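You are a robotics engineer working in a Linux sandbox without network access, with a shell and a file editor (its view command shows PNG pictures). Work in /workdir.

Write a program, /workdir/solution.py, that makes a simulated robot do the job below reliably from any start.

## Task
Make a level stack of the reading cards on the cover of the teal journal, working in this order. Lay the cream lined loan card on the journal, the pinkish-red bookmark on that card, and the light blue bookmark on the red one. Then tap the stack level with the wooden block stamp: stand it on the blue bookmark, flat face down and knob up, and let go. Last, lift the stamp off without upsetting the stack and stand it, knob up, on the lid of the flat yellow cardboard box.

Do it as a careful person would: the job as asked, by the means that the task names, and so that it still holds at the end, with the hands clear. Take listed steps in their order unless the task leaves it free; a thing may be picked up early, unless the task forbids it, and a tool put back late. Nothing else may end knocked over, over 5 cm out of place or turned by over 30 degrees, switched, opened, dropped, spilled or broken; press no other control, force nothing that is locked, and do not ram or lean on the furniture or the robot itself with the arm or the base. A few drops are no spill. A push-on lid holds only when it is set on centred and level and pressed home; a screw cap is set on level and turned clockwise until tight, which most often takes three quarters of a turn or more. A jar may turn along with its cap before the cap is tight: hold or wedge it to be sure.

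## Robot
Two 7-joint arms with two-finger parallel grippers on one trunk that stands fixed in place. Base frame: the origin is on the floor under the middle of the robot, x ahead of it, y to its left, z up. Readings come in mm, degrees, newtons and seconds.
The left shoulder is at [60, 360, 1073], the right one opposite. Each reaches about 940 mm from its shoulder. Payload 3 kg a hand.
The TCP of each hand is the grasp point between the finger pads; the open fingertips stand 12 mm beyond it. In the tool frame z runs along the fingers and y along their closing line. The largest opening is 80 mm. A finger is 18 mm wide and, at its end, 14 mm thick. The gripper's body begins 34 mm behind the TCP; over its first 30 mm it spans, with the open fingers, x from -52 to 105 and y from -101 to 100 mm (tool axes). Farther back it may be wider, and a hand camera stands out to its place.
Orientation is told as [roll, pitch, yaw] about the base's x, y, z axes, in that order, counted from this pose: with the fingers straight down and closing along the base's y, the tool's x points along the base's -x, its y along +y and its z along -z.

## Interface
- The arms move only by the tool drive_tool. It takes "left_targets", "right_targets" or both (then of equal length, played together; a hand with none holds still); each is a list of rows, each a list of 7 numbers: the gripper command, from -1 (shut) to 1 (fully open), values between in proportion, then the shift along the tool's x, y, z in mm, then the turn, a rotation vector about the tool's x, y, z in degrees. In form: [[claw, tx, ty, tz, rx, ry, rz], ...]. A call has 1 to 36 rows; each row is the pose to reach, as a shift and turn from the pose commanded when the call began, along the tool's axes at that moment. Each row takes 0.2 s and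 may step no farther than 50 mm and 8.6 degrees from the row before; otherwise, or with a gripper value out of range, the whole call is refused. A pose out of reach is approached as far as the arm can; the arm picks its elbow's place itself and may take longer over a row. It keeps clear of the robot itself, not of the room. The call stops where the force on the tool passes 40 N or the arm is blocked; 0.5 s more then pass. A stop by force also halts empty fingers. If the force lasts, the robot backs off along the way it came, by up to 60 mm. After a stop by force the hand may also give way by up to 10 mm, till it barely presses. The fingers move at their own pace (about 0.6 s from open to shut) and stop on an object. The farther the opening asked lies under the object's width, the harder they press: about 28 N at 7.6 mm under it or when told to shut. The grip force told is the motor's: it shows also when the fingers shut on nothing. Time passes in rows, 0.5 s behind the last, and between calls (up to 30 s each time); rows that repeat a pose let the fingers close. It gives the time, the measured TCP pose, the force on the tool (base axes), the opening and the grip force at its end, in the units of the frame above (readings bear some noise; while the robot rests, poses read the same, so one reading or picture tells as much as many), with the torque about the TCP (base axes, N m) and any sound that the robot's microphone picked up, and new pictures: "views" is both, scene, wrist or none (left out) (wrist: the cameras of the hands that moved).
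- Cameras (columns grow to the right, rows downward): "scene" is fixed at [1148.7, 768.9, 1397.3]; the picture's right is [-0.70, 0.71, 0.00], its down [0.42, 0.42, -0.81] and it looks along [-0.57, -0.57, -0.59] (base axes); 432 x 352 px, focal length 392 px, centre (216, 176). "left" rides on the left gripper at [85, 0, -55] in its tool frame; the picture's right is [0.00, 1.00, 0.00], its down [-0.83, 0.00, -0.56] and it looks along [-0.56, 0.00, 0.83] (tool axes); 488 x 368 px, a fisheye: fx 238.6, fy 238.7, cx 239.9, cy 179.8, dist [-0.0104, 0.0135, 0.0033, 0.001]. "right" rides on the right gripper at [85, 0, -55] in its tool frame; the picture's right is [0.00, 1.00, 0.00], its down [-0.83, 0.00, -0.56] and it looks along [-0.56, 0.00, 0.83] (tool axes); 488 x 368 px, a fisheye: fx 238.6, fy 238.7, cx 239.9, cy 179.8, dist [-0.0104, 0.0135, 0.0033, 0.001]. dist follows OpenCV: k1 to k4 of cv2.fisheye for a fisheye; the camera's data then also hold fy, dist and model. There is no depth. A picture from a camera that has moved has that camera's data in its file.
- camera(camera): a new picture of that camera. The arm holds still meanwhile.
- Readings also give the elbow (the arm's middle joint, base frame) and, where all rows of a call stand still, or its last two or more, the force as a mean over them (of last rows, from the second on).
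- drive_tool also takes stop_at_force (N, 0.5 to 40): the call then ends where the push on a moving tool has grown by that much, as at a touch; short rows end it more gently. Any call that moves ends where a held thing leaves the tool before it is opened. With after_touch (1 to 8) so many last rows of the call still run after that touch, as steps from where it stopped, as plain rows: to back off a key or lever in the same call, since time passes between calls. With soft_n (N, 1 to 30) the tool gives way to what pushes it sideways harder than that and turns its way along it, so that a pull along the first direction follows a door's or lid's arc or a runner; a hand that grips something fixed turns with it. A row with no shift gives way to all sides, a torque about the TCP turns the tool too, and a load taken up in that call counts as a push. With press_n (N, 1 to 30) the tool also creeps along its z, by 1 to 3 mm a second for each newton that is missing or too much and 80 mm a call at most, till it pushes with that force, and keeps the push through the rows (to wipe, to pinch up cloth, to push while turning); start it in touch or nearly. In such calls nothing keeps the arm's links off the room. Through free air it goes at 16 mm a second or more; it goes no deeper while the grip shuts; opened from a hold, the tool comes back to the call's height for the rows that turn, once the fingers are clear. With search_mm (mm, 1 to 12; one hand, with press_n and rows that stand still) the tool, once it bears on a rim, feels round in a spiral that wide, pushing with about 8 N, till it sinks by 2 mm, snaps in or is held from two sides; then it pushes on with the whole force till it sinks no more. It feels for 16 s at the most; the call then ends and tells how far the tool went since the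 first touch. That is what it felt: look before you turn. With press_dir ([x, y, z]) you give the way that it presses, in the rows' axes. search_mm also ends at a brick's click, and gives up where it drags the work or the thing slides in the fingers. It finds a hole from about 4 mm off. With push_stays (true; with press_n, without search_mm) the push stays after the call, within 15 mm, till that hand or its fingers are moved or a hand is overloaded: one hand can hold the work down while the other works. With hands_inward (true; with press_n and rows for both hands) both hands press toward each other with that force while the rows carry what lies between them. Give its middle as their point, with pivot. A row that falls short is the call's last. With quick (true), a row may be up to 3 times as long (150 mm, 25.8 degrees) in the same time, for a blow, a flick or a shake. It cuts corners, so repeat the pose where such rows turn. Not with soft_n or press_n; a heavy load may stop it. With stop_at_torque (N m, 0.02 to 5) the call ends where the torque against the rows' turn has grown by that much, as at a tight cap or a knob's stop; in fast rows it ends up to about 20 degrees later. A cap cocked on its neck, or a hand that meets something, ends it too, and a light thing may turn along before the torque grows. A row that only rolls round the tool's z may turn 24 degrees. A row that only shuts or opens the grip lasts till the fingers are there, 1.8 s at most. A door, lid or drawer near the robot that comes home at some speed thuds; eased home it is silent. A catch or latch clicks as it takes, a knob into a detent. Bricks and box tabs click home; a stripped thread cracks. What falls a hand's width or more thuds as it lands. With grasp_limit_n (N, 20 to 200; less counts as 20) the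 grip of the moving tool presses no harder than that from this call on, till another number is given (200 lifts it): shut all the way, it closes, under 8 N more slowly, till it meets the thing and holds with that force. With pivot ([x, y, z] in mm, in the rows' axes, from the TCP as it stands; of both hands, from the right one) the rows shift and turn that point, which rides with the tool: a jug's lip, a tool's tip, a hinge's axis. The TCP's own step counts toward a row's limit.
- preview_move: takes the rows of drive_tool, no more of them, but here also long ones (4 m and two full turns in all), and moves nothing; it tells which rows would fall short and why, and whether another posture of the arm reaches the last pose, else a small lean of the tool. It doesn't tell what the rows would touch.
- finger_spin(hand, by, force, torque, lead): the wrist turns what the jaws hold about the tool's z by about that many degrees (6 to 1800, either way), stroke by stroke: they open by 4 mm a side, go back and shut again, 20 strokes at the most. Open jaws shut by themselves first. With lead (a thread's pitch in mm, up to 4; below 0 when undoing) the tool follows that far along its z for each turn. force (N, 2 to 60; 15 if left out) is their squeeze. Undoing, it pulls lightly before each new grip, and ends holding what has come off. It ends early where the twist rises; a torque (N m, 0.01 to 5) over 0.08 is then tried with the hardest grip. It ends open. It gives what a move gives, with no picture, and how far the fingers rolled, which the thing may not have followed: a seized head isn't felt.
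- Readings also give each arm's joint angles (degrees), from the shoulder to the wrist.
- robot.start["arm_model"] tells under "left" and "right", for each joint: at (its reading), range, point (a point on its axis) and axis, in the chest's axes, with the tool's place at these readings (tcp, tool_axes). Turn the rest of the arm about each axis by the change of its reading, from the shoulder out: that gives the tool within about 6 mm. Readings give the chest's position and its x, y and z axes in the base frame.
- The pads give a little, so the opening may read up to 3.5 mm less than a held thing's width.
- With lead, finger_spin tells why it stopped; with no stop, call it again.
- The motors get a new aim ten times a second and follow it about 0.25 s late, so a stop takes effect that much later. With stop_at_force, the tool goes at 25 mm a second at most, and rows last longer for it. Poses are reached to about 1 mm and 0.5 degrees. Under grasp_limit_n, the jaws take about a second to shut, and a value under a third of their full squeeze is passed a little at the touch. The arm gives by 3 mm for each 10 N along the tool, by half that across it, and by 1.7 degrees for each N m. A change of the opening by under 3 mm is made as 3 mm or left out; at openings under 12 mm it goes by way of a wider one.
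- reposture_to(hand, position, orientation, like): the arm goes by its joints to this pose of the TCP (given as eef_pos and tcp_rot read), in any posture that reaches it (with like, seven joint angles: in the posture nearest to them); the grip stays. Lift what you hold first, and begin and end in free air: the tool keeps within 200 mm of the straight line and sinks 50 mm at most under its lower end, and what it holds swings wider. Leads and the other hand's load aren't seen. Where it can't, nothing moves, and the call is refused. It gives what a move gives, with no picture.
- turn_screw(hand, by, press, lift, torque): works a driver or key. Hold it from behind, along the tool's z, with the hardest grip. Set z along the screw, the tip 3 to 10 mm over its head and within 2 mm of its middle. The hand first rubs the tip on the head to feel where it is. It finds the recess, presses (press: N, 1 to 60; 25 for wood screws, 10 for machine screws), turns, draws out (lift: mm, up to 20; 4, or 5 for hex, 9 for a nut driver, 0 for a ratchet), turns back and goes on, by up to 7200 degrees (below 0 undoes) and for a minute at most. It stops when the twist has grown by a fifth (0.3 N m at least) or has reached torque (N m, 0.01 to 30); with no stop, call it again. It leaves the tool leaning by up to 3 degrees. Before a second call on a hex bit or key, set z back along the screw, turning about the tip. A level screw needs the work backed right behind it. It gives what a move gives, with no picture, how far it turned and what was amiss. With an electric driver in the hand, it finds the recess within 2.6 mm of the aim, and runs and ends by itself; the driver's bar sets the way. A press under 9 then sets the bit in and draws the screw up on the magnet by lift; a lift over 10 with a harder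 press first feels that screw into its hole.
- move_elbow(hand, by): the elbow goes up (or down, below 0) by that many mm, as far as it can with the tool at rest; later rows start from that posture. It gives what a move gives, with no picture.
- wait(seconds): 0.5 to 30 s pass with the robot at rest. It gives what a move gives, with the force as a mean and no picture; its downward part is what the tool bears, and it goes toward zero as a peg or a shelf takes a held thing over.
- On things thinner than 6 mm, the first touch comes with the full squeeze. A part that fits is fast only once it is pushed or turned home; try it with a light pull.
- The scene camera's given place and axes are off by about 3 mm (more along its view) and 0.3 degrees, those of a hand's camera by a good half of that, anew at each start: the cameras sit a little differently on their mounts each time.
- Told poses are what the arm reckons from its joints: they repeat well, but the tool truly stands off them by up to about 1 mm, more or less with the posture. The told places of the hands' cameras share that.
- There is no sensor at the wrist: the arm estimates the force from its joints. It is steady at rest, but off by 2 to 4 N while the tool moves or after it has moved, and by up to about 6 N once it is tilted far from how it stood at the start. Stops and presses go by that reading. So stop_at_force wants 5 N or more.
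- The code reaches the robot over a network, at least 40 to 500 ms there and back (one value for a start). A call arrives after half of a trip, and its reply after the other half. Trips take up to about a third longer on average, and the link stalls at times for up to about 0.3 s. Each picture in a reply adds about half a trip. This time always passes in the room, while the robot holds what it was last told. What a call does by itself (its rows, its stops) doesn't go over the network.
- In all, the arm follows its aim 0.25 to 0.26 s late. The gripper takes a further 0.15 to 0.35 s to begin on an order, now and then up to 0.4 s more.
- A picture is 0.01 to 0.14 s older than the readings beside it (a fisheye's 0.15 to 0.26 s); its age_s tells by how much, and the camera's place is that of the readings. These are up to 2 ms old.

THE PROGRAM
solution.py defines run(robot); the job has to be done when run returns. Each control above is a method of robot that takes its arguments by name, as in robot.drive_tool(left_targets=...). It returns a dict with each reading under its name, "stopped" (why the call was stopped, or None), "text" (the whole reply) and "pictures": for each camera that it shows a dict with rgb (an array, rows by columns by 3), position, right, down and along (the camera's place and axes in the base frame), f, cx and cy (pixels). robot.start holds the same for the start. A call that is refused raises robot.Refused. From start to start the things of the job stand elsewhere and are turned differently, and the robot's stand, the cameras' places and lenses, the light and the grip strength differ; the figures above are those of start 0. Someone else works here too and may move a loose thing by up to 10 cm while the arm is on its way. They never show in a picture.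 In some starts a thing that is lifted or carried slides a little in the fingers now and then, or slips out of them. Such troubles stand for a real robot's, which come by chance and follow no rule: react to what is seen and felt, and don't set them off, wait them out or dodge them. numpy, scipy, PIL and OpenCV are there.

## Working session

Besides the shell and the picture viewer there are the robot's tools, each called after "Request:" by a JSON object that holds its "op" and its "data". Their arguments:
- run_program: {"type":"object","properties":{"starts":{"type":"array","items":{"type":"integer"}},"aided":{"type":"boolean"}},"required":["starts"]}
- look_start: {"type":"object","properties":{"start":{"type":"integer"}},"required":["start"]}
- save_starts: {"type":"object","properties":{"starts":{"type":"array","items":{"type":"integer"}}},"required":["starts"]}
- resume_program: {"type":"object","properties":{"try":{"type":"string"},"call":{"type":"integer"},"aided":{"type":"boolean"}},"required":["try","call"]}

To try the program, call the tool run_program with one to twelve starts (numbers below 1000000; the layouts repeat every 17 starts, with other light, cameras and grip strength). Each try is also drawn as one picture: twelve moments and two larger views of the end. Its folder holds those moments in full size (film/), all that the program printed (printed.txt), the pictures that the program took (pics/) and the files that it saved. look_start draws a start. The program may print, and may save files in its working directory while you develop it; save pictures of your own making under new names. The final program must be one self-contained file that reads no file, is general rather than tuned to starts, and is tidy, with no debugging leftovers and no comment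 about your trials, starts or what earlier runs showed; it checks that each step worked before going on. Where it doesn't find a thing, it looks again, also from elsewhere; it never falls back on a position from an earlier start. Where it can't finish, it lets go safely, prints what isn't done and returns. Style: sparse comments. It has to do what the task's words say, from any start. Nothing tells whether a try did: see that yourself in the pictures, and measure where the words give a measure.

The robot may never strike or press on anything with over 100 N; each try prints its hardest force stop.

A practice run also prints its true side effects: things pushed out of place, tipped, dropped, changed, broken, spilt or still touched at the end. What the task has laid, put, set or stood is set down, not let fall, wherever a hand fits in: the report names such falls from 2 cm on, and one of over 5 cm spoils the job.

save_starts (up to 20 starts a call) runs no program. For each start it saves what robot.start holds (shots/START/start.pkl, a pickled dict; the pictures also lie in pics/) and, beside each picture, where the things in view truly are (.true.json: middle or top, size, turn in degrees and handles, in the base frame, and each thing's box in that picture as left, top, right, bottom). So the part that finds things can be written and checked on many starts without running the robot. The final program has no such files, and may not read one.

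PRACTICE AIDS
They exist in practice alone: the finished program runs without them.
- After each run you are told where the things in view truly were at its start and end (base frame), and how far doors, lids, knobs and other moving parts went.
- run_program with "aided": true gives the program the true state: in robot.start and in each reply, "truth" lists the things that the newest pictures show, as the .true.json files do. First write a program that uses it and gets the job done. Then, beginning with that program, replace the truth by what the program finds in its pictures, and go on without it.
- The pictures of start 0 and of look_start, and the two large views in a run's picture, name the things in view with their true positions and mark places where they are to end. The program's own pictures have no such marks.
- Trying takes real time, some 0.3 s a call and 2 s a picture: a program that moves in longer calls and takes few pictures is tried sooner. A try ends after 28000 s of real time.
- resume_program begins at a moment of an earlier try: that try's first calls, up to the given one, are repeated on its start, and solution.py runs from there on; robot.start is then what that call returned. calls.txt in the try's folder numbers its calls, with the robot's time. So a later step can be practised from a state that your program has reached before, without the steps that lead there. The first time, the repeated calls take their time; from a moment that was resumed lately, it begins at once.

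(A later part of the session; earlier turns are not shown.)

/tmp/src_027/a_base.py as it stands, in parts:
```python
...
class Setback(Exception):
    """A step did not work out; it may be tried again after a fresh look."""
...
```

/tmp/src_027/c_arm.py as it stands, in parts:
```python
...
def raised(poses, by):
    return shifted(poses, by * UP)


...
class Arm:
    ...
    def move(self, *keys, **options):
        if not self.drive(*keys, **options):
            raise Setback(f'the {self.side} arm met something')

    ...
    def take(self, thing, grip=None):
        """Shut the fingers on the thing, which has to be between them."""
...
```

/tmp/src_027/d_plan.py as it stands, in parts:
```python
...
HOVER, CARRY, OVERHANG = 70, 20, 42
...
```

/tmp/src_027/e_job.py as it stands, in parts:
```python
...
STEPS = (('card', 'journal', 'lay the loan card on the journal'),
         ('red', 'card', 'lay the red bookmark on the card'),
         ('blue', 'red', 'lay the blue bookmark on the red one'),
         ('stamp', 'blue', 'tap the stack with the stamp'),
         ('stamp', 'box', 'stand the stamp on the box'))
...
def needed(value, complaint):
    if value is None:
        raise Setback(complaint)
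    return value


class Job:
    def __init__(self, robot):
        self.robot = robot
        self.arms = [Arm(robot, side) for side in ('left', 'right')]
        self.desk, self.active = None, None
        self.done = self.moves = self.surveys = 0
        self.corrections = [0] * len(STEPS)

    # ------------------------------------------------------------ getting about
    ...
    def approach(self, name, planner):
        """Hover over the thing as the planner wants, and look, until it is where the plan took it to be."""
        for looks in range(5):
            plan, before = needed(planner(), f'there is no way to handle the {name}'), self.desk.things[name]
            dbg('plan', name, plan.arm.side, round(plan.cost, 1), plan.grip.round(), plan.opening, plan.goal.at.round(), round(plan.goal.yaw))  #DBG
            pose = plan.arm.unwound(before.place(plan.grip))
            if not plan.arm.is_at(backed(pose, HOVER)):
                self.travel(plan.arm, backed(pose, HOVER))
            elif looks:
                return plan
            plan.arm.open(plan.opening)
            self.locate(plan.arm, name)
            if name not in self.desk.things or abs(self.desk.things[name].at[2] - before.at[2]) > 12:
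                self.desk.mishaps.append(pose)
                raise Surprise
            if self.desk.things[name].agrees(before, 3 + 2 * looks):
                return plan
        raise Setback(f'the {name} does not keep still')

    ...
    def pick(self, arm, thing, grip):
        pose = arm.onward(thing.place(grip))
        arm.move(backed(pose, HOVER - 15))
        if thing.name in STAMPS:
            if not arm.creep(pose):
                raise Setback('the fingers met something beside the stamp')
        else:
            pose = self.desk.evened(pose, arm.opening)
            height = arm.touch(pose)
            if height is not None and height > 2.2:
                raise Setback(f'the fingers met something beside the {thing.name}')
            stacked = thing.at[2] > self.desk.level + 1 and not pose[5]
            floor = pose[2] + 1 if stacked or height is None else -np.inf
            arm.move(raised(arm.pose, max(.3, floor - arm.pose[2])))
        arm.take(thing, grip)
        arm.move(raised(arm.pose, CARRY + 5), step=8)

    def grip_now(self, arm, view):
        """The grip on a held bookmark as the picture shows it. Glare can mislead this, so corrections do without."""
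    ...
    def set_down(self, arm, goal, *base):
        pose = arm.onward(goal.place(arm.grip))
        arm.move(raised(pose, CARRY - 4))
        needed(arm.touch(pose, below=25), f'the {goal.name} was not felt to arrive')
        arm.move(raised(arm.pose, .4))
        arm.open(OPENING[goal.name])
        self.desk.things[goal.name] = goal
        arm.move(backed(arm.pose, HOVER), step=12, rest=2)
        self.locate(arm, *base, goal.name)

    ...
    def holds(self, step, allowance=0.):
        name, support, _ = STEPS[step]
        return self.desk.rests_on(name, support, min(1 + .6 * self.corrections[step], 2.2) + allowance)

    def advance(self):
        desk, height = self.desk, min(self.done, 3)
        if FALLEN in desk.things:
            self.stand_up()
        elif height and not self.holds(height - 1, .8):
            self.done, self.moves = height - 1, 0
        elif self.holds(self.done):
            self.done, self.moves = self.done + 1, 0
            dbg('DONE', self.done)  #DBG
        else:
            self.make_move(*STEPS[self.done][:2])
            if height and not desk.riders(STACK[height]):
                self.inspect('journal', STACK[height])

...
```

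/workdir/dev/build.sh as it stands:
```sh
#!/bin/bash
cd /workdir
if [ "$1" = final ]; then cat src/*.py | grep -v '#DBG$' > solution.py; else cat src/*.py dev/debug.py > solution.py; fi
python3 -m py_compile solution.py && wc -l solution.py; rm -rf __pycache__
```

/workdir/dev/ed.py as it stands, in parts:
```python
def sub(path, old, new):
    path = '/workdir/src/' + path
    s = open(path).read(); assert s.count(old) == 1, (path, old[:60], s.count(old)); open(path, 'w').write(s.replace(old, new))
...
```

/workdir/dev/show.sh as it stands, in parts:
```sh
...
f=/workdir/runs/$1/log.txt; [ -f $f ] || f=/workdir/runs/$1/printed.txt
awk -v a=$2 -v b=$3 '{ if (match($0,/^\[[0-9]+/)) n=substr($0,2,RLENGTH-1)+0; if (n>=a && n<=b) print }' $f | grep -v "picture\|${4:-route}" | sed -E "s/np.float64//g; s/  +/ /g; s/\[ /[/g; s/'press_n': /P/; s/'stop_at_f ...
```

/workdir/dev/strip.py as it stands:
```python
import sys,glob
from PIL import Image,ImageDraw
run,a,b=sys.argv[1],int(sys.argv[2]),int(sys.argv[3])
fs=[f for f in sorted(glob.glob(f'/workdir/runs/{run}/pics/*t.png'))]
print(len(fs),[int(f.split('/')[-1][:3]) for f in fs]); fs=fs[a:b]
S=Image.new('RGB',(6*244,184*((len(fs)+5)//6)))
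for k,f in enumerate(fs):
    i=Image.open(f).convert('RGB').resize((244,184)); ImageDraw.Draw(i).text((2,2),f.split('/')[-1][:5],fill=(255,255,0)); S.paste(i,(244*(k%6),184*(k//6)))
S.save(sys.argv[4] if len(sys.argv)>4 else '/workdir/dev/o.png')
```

View /workdir/dev/o.png

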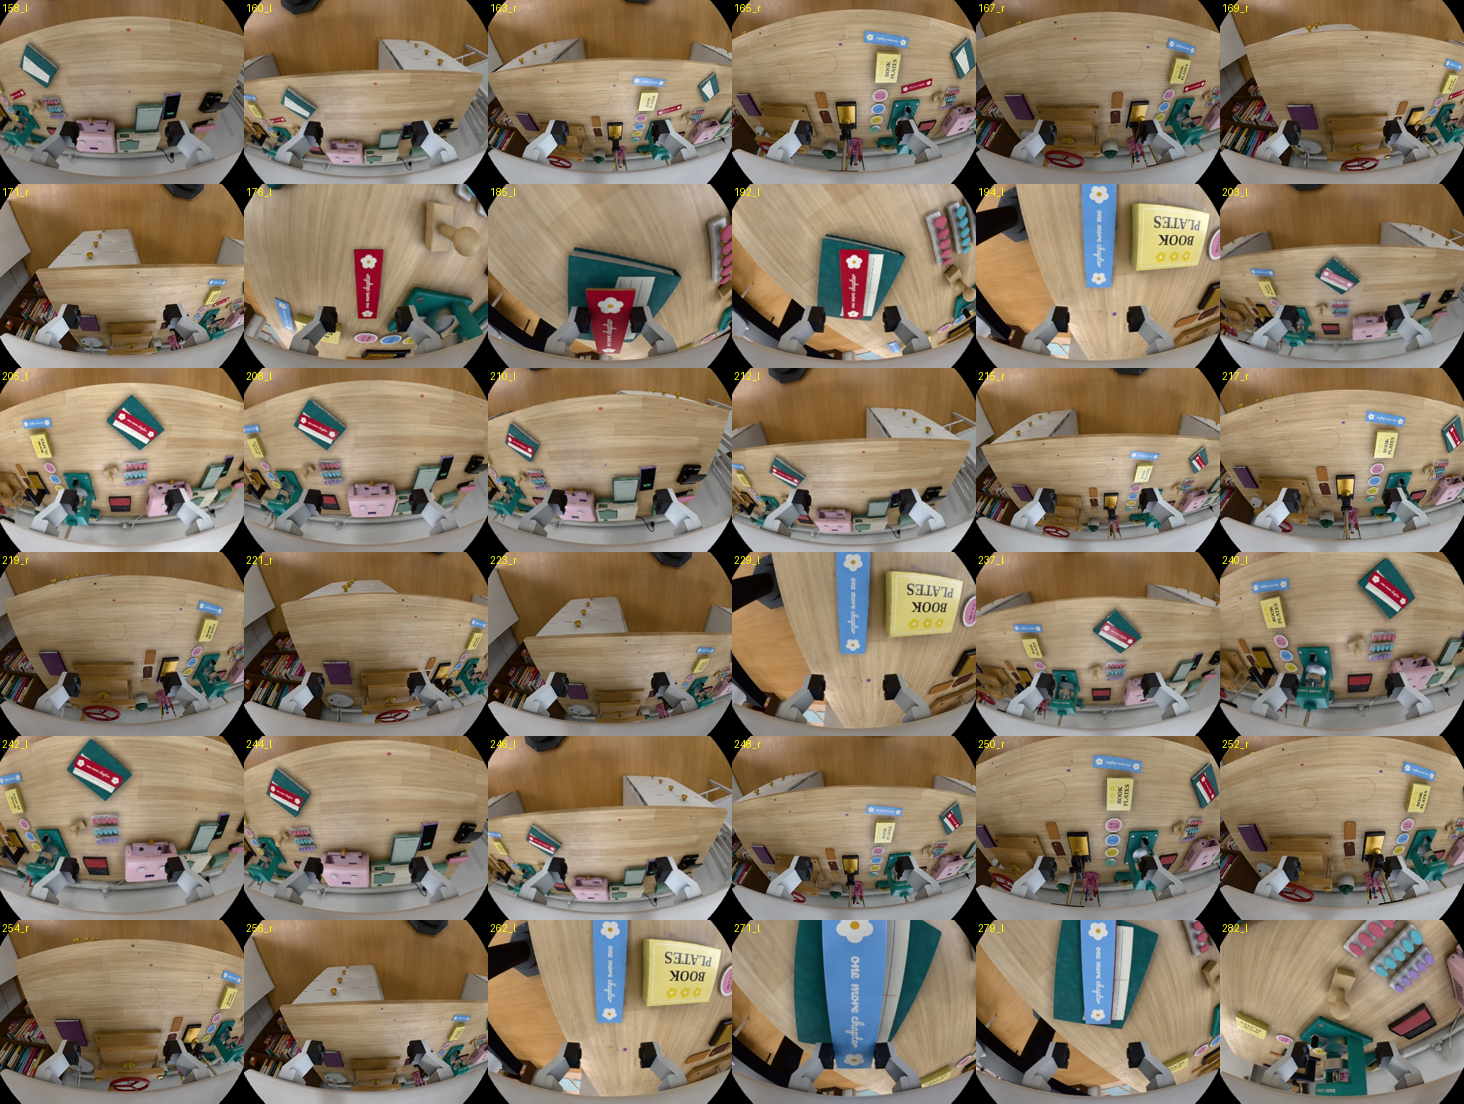

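```bash
cd /workdir; python dev/strip.py 027_start118 -24 -12 | cut -c1-420
```

```text
52 [0, 0, 2, 4, 7, 9, 11, 14, 16, 18, 21, 23, 36, 46, 52, 63, 75, 89, 92, 101, 103, 112, 116, 125, 133, 135, 146, 153, 157, 165, 172, 173, 182, 184, 192, 195, 197, 199, 209, 211, 213, 215, 217, 220, 222, 224, 226, 228, 233, 239, 247, 250]
```

View /workdir/dev/o.png

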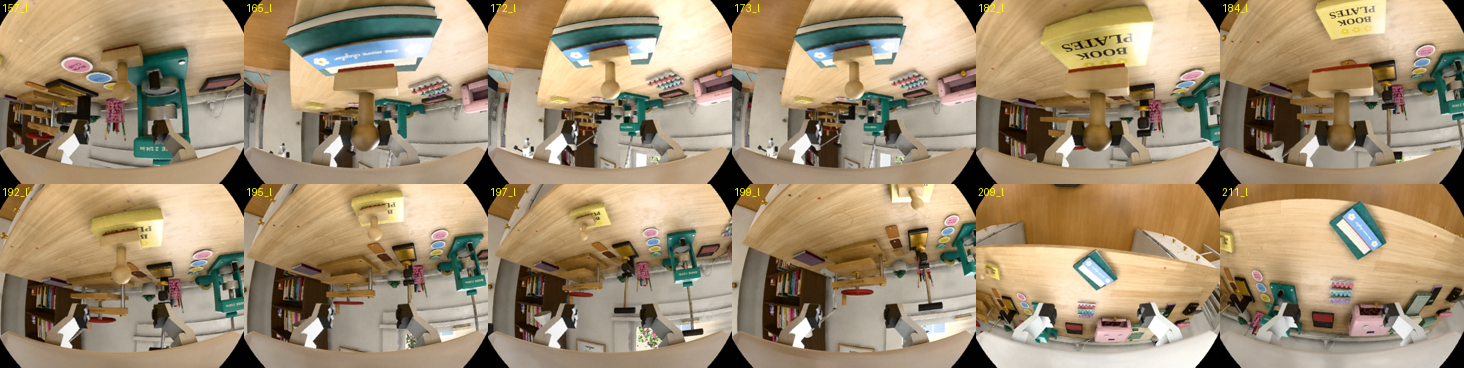

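```bash
cd /workdir; cat > /tmp/e3.py <<'EOF'
import sys; sys.path.insert(0,'/workdir/dev')
from ed import sub
sub('e_job.py','''            plan, before = needed(planner(), f'there is no way to handle the {name}'), self.desk.things[name]
''','''            plan, before = planner(), self.desk.things[name]
            if plan is None:
                raise Surprise if looks else Setback(f'there is no way to handle the {name}')
''')
sub('e_job.py','''        self.corrections = [0] * len(STEPS)
''','''        self.corrections, self.not_set_down = [0] * len(STEPS), set()
''')
sub('e_job.py','''        arm.take(thing, grip)
        arm.move(raised(arm.pose, CARRY + 5), step=8)
''','''        arm.take(thing, grip)
        self.not_set_down.add(thing.name)
        arm.move(raised(arm.pose, CARRY + 5), step=8)
''')
sub('e_job.py','''        self.desk.things[goal.name] = goal
''','''        self.desk.things[goal.name] = goal
        self.not_set_down.discard(goal.name)
''')
sub('e_job.py','''        elif self.holds(self.done):
''','''        elif self.holds(self.done) and STEPS[self.done][0] not in self.not_set_down:
''')
EOF
python /tmp/e3.py; dev/build.sh; OMP_NUM_THREADS=1 timeout 570 dev/all.sh -s 5 -j 4 > /tmp/out.txt; cat /tmp/a.txt /tmp/b.txt | grep -v '\] edge' | sed -E 's/ pics.*\|.*\] *(Setback|Not done|$)/ \1/' | cut -c1-160 | tr '\n' ';'
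```

```text
1765 solution.py
0 calls 515 ;1 calls 367 ;2 calls 217 ;3 calls 332 ;4 calls 407 ;5 calls 379 ;6 calls 268 ;7 calls 495 ;8 calls 355 ;9 calls 608 Setback: something is in the way over the card Setback: something is in the way over the card Setback: something is in the way over the card;10 calls 368 ;11 calls 416 ;12 calls 249 ;13 calls 338 ;14 calls 231 ;15 calls 387 ;16 calls 361 ;
```

```bash
cd /workdir; grep "^9 " /tmp/b.txt | cut -c1-400; sed -n '1,200p' dev/mock.py | grep -n "argv\|jitter\|'-" | cut -c1-200
```

```text
9 calls 608 pics 223 sim 958s cpu 73s margin 16 | caL3 caL1 caL2 caL21 caL3 caL11 caL6 caL12 caL16 caL22 caL24 caL27 caR28 caL30 caL32 caR33 caL35 caL36 caR39 caL39 caL40 | ['lay [3.] [710. -16. 777.] -96'] Setback: something is in the way over the card Setback: something is in the way over the card Setback: something is in the way over the card
25:    def __init__(s, n, jitter=None):
31:        if jitter is not None:
32:            r = np.random.default_rng(jitter + 100 * n)
132:    args = sys.argv[1:]; jitter = None
133:    if '-j' in args: i = args.index('-j'); jitter = int(args[i + 1]); del args[i:i + 2]
135:    if '-s' in args: i = args.index('-s'); SLIP = .015; rng = np.random.default_rng(int(args[i + 1])); del args[i:i + 2]
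138:        building = True; robot = Mock(n, jitter); building = False
```

```bash
cd /workdir; sed -n 44,150p dev/mock.py | cut -c1-220
```

```text
                      k + '_joint angles': a.joints.tolist(), k + '_finger_gap': a.gap, k + '_ft_force': [0, 0, 0]})
        return r
    def floor(s, p, skip):
        return max([760.] + [t.top[2] for t in s.things.values() if t.name not in skip and t.name not in STAMPS and t.margin(p) < 0])
    def drive_tool(s, stop_at_force=None, press_n=None, press_dir=None, **kw):
        (key, rows), = kw.items(); a = s.arms[key.split('_')[0]]; rows = np.array(rows)
        d = np.diff(np.vstack([np.zeros(7), rows]), axis=0)
        if len(rows) > 36 or norm(d[:, 1:4]).max() > 50 or norm(d[:, 4:]).max() > 8.6 or abs(rows[:, 0]).max() > 1: raise s.Refused('rows')
        F, p0, stopped = frames(a.pose), a.pose.copy(), None
        for row in rows:
            R = F @ Rotation.from_rotvec(row[4:], degrees=True).as_matrix(); old = a.pose
            a.read({a.side + '_joint angles': a.joints, a.side + '_finger_gap': a.gap, a.side + '_eef_pos': p0[:3] + F @ row[1:4], a.side + '_tcp_rot': Rotation.from_matrix(R @ TOOL_DOWN).as_euler('xyz', degrees=True)}, 
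            q, miss, _ = a.solve(a.pose[None], a.joints, 12); a.joints = q[0]; s.clock += .2
            s.worst = min(s.worst, np.minimum(q - a.low, a.high - q).min())
            if miss[0] > 8: a.pose = old; stopped = 'out of reach'; break
            if s.held and s.held[0] is a:
                t = s.things[s.held[1]]; t.at = tool_points(a.pose, s.held[2][None])[0]; t.yaw = a.pose[3] + s.held[3]
                if t.name == FALLEN and a.pose[4] > 40:
                    del s.things[FALLEN]; t = s.things['stamp'] = Thing('stamp', backed(a.pose, -4)[:3] - 60 * UP, a.pose[3] + 90)
                    s.held = a, 'stamp', (t.at - a.pose[:3]) @ frames(a.pose), 90; print('[0 0s] plan UP right 0'); print('stop_at_force')
                if SLIP and not stop_at_force and norm(a.pose[:2] - old[:2]) > 8 and rng.random() < SLIP * (3 if t.name == 'stamp' else 1):
                    s.held = None; a.gap = 0; stopped = 'left the tool'
                    if t.name == 'stamp':
                        del s.things['stamp']
                        for _ in range(500):
                            new = Thing(FALLEN, (t.at + rng.uniform(0, 130) * unit(rng.uniform(0, 360))) * (1, 1, 0) + 760 * UP, rng.uniform(0, 360)); o = new.outline(8) + UP
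                            if min(x.distance(o).min() for x in s.things.values()) > 0 and s.clutter.distance(o).min() > 0 and ((o - s.edge[0]) @ unit(s.edge[1])).min() > 0: break
                        s.things[FALLEN] = new; print('fell', new)
                    else: t.at[2] = s.floor(t.at, [t.name])
                    break
            if stop_at_force and not press_n:
                if s.held and s.held[0] is a and s.held[1] != 'card': depth = s.floor(t.at, [t.name]) - t.at[2]
                else: depth = max((s.floor(p, []) - p[2]) for p in tool_points(a.pose, finger_points(a.gap)) if (p - s.edge[0]) @ unit(s.edge[1]) > 0 or p[2] > 780) if abs(a.pose[5]) < 40 else -1
                if depth > 0:
                    a.pose = raised(a.pose, depth); stopped = 'touch'
                    if s.held: t.at = t.at + depth * UP
                    break
        if press_n:
            under = [t for t in s.things.values() if t.size[2] < 5 and t.margin(tool_points(p0, np.array([[0, 0, 12.]]))[0]) < 0]
            under = under or [min((s.things[n] for n in BOOKMARKS), key=lambda t: t.margin(fingertips(p0, a.gap)).min())]
            t = max(under, key=lambda t: t.at[2]); turn = (a.pose[3] - p0[3]) * (.85 if a.gap > 70 else 0)
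            c0, c1 = (tool_points(p, np.array([[0, 0, 12.]]))[0] for p in (p0, a.pose))
            t.at = (c1 + Rotation.from_rotvec(turn * UP, degrees=True).apply(t.at - c0)) * (1, 1, 0) + t.at[2] * UP; t.yaw += turn
        want = (rows[-1, 0] + 1) * 40; s.clock += .7
        if s.held and s.held[0] is a:
            if want > 5:
                t = s.things[s.held[1]]
                if t.name == 'card': t.at = t.at - 6 * unit(a.pose[3] - np.sign(-a.pose[5]) * 90)
                t.at[2] = s.floor(t.at, [t.name]); s.held = None; a.gap = want
        else:
            if want == 0 and a.gap > 0:
                near = [t for t in s.things.values() if t.name in HELD_GAP and t.distance(a.pose[:3]) < 13]
                if near:
                    t = max(near, key=lambda t: t.at[2]); s.held = a, t.name, (t.at - a.pose[:3]) @ frames(a.pose), t.yaw - a.pose[3]
                    want = {'card': .9, 'stamp': 24.4, FALLEN: 24.4}.get(t.name, 35)
            a.gap = want
        return s.reply(stopped)
    def reposture_to(s, hand, position, orientation, like):
        a = s.arms[hand]
        a.read({hand + '_joint angles': like, hand + '_finger_gap': a.gap, hand + '_eef_pos': position, hand + '_tcp_rot': orientation}, 0)
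        q, miss, _ = a.solve(a.pose[None], a.joints, 30); a.joints = q[0]; s.clock += 4
        if miss[0] > 2: raise s.Refused('reposture')
        return s.reply()
    def camera(s, camera):
        s.pics += 1
        return {'pictures': s.start['pictures']}

def seen(name, window):
    t = robot.things[name]
    if window[0] < t.at[0] < window[1] and window[2] < t.at[1] < window[3]:
        return Thing(name, t.at + (*rng.normal(0, .8, 2), 0), (t.yaw + rng.normal(0, .5)) % (360 if name == FALLEN else 180))
class View(View):
    def __init__(self, picture, tool=None, load=None):
        if building: super().__init__(picture, tool, load)
        self.picture = picture; self.eye = np.array(picture['position'])
    def without(self, p): return self
find_flat = lambda views, name, window, level, known=None, roll=0: seen(name, window)
spine_side = lambda v, j: v
def find_stamp(views, balls, possible=None):
    name = FALLEN if possible else 'stamp'
    if name not in robot.things or not len(balls): return 0, np.zeros(0)
    t = seen(name, (-1e4, 1e4, -1e4, 1e4)); ball = t.world((FALLEN_KNOB, 0, 14) if possible else (0, 0, 60))
    if norm((balls - ball)[:, :2]).min() > 6: return 0, np.zeros(0)
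    return .7, np.array([*ball, t.yaw, 90, 90] if possible else [*balls[norm(balls - ball).argmin()], 0, 0, t.yaw])
desk_level = lambda views: 763.
find_edge = lambda views, level: (robot.edge[0] * (1, 1, 0) + level * UP, robot.edge[1])
Clutter = lambda *a: robot.clutter
if __name__ == '__main__':
    args = sys.argv[1:]; jitter = None
    if '-j' in args: i = args.index('-j'); jitter = int(args[i + 1]); del args[i:i + 2]
    SLIP = 0
    if '-s' in args: i = args.index('-s'); SLIP = .015; rng = np.random.default_rng(int(args[i + 1])); del args[i:i + 2]
    os.makedirs('/workdir/dev/mock', exist_ok=True)
    for n in [int(a) for a in args if a.isdigit()]:
        building = True; robot = Mock(n, jitter); building = False
        out, t0 = io.StringIO(), time.time(); _state.update(n=0, clock=0)
        with contextlib.redirect_stdout(out):
            try: run(robot)
            except Exception: print('CRASH', traceback.format_exc())
        text = out.getvalue(); open(f'/workdir/dev/mock/{n}.txt', 'w').write(text)
        plans = []
        for l in text.splitlines():
            w = l.replace('fallen stamp', 'fallen').split()
            if len(w) > 5 and w[2] == 'plan' and (not plans or plans[-1][:2] != w[3:5] or moved): plans.append(w[3:6]); moved = False
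            if 'stop_at_force' in l: moved = True
        print(n, f'calls {_state["n"]} pics {robot.pics} sim {robot.clock:.0f}s cpu {time.time() - t0:.0f}s margin {robot.worst:.0f} |', ' '.join(f'{p[0][:2]}{p[1][0].upper()}{float(p[2]):.0f}' for p in plans),
              '|', [l.split('] ', 1)[1][:40] for l in text.splitlines() if '] lay' in l][-1:], *[l for l in text.splitlines() if l.startswith(('Setback', 'Not done')) and 'slipped' not in l][:3])
```

```bash
cd /workdir; grep -l "Not done" dev/mock/*.txt; grep -v "route\|picture" dev/mock/9.txt | sed -E "s/np.float64//g; s/  +/ /g" | grep -B2 -A1 "Setback\|plan card" | grep -v "^--" | cut -c1-130 | sed -n 10,48p
```

```text
dev/mock/9.txt
[47 66s] edge grips [((4.1), (411.0), -35), ((4.2), (411.0), -35), ((4.6), (451.0), -35), ((4.7), (371.0), -35)] [ 7. -11. -25. 15
[47 66s] plan card left 1.9 [25. 0. 13. 0. 0. 0.] 20 [575. 411. 760.] -35
[48 71s] l 21 [659.9 394.4 842.5 -35.2 -0. 0. ] gap 80.0 F [0 0 0] q [-11 28 8 116 -6 36 -34] 
[65 108s] l 14 [637.1 208.5 858.1 22.3 -0. -58. ] gap 0.9 F [0 0 0] q [ 20 27 -16 124 99 55 -53] 
[66 111s] l 13 [685.6 89.6 858.1 4.5 -0. -58. ] gap 0.0 F [0 0 0] q [ 24 39 -12 102 87 60 -44] left the tool
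Setback: the card slipped from the fingers
[67 112s] l 5 [685.6 89.6 858.1 4.5 -0. -58. ] gap 60.0 F [0 0 0] q [ 24 39 -12 102 87 60 -44] 
[89 151s] r 6 [ 605. -585. 1060. 0. -0. 0.] gap 80.0 F [0 0 0] q [-27 8 4 110 -1 62 -22] 
[91 153s] r 6 [ 420. -570. 1060. 0. -0. 0.] gap 80.0 F [0 0 0] q [-30 -22 0 143 0 59 -30] 
[93 153s] plan card left 20.8 [-50. 0. 13. 0. 0. 0.] 20 [679. 167. 760.] -86
[94 158s] l 21 [684.5 97.1 842.5 -85.8 -0. 0. ] gap 80.0 F [0 0 0] q [ -5 44 32 96 -30 49 -46] 
[105 182s] l 5 [675.3 216.7 860.3 -85.4 -0. 0. ] gap 20.0 F [0 0 0] q [-18 36 34 108 -27 45 -55] 
[106 182s] edge grips [((7.5), (169.0), 12), ((7.5), (169.0), 12), ((7.9), (169.0), 12), ((8.0), (209.0), 12)] [ 6. -8. 22. 151. -
[106 182s] plan card left 2.7 [ 0. 0. 13. 90. 0. 0.] 80 [637. 247. 760.] 12
[107 187s] l 19 [677.3 165.3 842.5 4.4 -0. 0. ] gap 20.0 F [0 0 0] q [ 2 36 17 105 -15 42 31] 
[111 192s] l 10 {'stop_at_force': 6} [678.4 166. 790.3 4.4 -0. 0. ] gap 80.0 F [0 0 0] q [ 3 42 15 103 -17 37 32] touch
[112 193s] l 3 {'stop_at_force': 6} [678.4 166. 790.3 4.4 -0. 0. ] gap 80.0 F [0 0 0] q [ 3 42 15 103 -17 37 32] touch
Setback: something is in the way over the card
[113 195s] l 6 [678.4 166. 840.3 4.4 -0. 0. ] gap 80.0 F [0 0 0] q [ 2 36 17 104 -15 42 31] 
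[134 220s] r 5 [ 420. -570. 1060. 0. -0. 0.] gap 80.0 F [0 0 0] q [-42 -22 11 143 5 59 -34] 
[136 220s] edge grips [((8.5), (169.0), 12), ((8.5), (169.0), 12), ((8.9), (169.0), 12), ((9.0), (209.0), 12)] [ 6. -8. 22. 151. -
[136 220s] plan card left 11.4 [ 0. 0. 13. 90. 0. 0.] 80 [637. 246. 760.] 12
[137 225s] l 19 [677.8 164.9 842.5 5. -0. 0. ] gap 80.0 F [0 0 0] q [ -7 38 27 104 -24 44 37] 
[140 228s] l 10 {'stop_at_force': 6} [677.8 164.6 790.3 4.3 -0. 0. ] gap 80.0 F [0 0 0] q [ -5 44 24 102 -27 39 38] touch
[141 229s] l 3 {'stop_at_force': 6} [677.8 164.6 790.3 4.3 -0. 0. ] gap 80.0 F [0 0 0] q [ -5 44 24 102 -27 39 38] touch
Setback: something is in the way over the card
[142 231s] l 6 [677.8 164.6 840.3 4.3 -0. 0. ] gap 80.0 F [0 0 0] q [ -7 38 27 104 -24 43 37] 
[164 262s] right reposture [ 420. -570. 1060. 0. -0. 0.] [-30. -22. -0. 143. -0. 59. -30.] like [-30. -22. -0. 143. -0. 59. -30.] 
[165 262s] edge grips [((9.5), (169.0), 12), ((9.5), (169.0), 12), ((9.9), (169.0), 12), ((10.0), (209.0), 12)] [ 6. -8. 22. 151. 
[165 262s] plan card left 6.4 [ 0. 0. 13. 270. 0. 0.] 80 [635. 167. 760.] -2
[166 270s] l 17 [557.6 354.1 944. -93.3 -0. 0. ] gap 80.0 F [0 0 0] q [ -8 2 9 137 -1 41 -92] 
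[170 277s] l 10 {'stop_at_force': 6} [ 680.3 164.5 790.3 -176.1 -0. 0. ] gap 80.0 F [0 0 0] q [ 0 43 18 102 -20 38 -146] touch
[171 278s] l 3 {'stop_at_force': 6} [ 680.3 164.5 790.3 -176.1 -0. 0. ] gap 80.0 F [0 0 0] q [ 0 43 18 102 -20 38 -146] touch
Setback: something is in the way over the card
[172 280s] l 6 [ 680.3 164.5 840.3 -176.1 -0. 0. ] gap 80.0 F [0 0 0] q [ -1 37 20 104 -18 42 -147] 
[194 310s] r 6 [ 420. -570. 1060. 0. -0. 0.] gap 80.0 F [0 0 0] q [-44 -23 13 143 6 59 -35] 
[196 310s] edge grips [((10.5), (170.0), 12), ((10.5), (170.0), 12), ((10.9), (170.0), 12), ((11.0), (210.0), 12)] [ 6. -8. 22. 15
[196 310s] plan card left 11.8 [ 0. 0. 13. 270. 0. 0.] 80 [635. 167. 760.] -2
[197 314s] l 17 [558. 354.5 944. -93.9 -0. 0. ] gap 80.0 F [0 0 0] q [-26 3 27 137 -2 41 -92] 
```

```bash
cd /workdir; sed -i 's/ + t.at\[2\] \* UP; t.yaw += turn/ + t.at[2] * UP; t.yaw += turn; t.at[2] = s.floor(t.at, [t.name])/' dev/mock.py; OMP_NUM_THREADS=1 python3 dev/mock.py 9 -s 5 -j 4 | grep -v '\] edge' | cut -c1-300; grep -c "Not done" dev/mock/9.txt; dev/build.sh final; grep -c "dbg\|DBG" solution.py; python -c "import solution"; rm -rf /tmp/src_028; cp -r src /tmp/src_028; cp solution.py /tmp/solution_028.py; awk 'length>120' solution.py | wc -l; python -m pyflakes solution.py 2>&1 | head -5; grep -n "#" solution.py | grep -v -- "-----" | cut -c1-150
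```

```text
9 calls 223 pics 49 sim 402s cpu 38s margin 18 | caL3 caL1 caL2 caL21 caL2 caL1 reL2 blL6 stL2 stR7 | ['lay [0.] [710. -14. 777.] 54']
0
1723 solution.py
0
0
python3.13: No module named pyflakes
13:# Lengths are in mm and angles in degrees. Sizes: length, width, height.
18:FALLEN_KNOB = 23.5  # from the middle of a fallen stamp to its ball
21:BAD = 10  # the cost at which a move counts as impossible
788:# Spheres (x, y, z, radius) round the gripper's body, its camera and the wrist, in the tool's axes.
816:    # Where to hold a fallen stamp: ball, neck, block and the block's ends; how turned, how deep, at what cost.
976:                # A low view tells little about how far off it stands.
1113:            # Pressed near the rim that it leans on, it would tip up on edge.
1584:        # Turning takes the fingers wide apart, and so has to be done further in.
```

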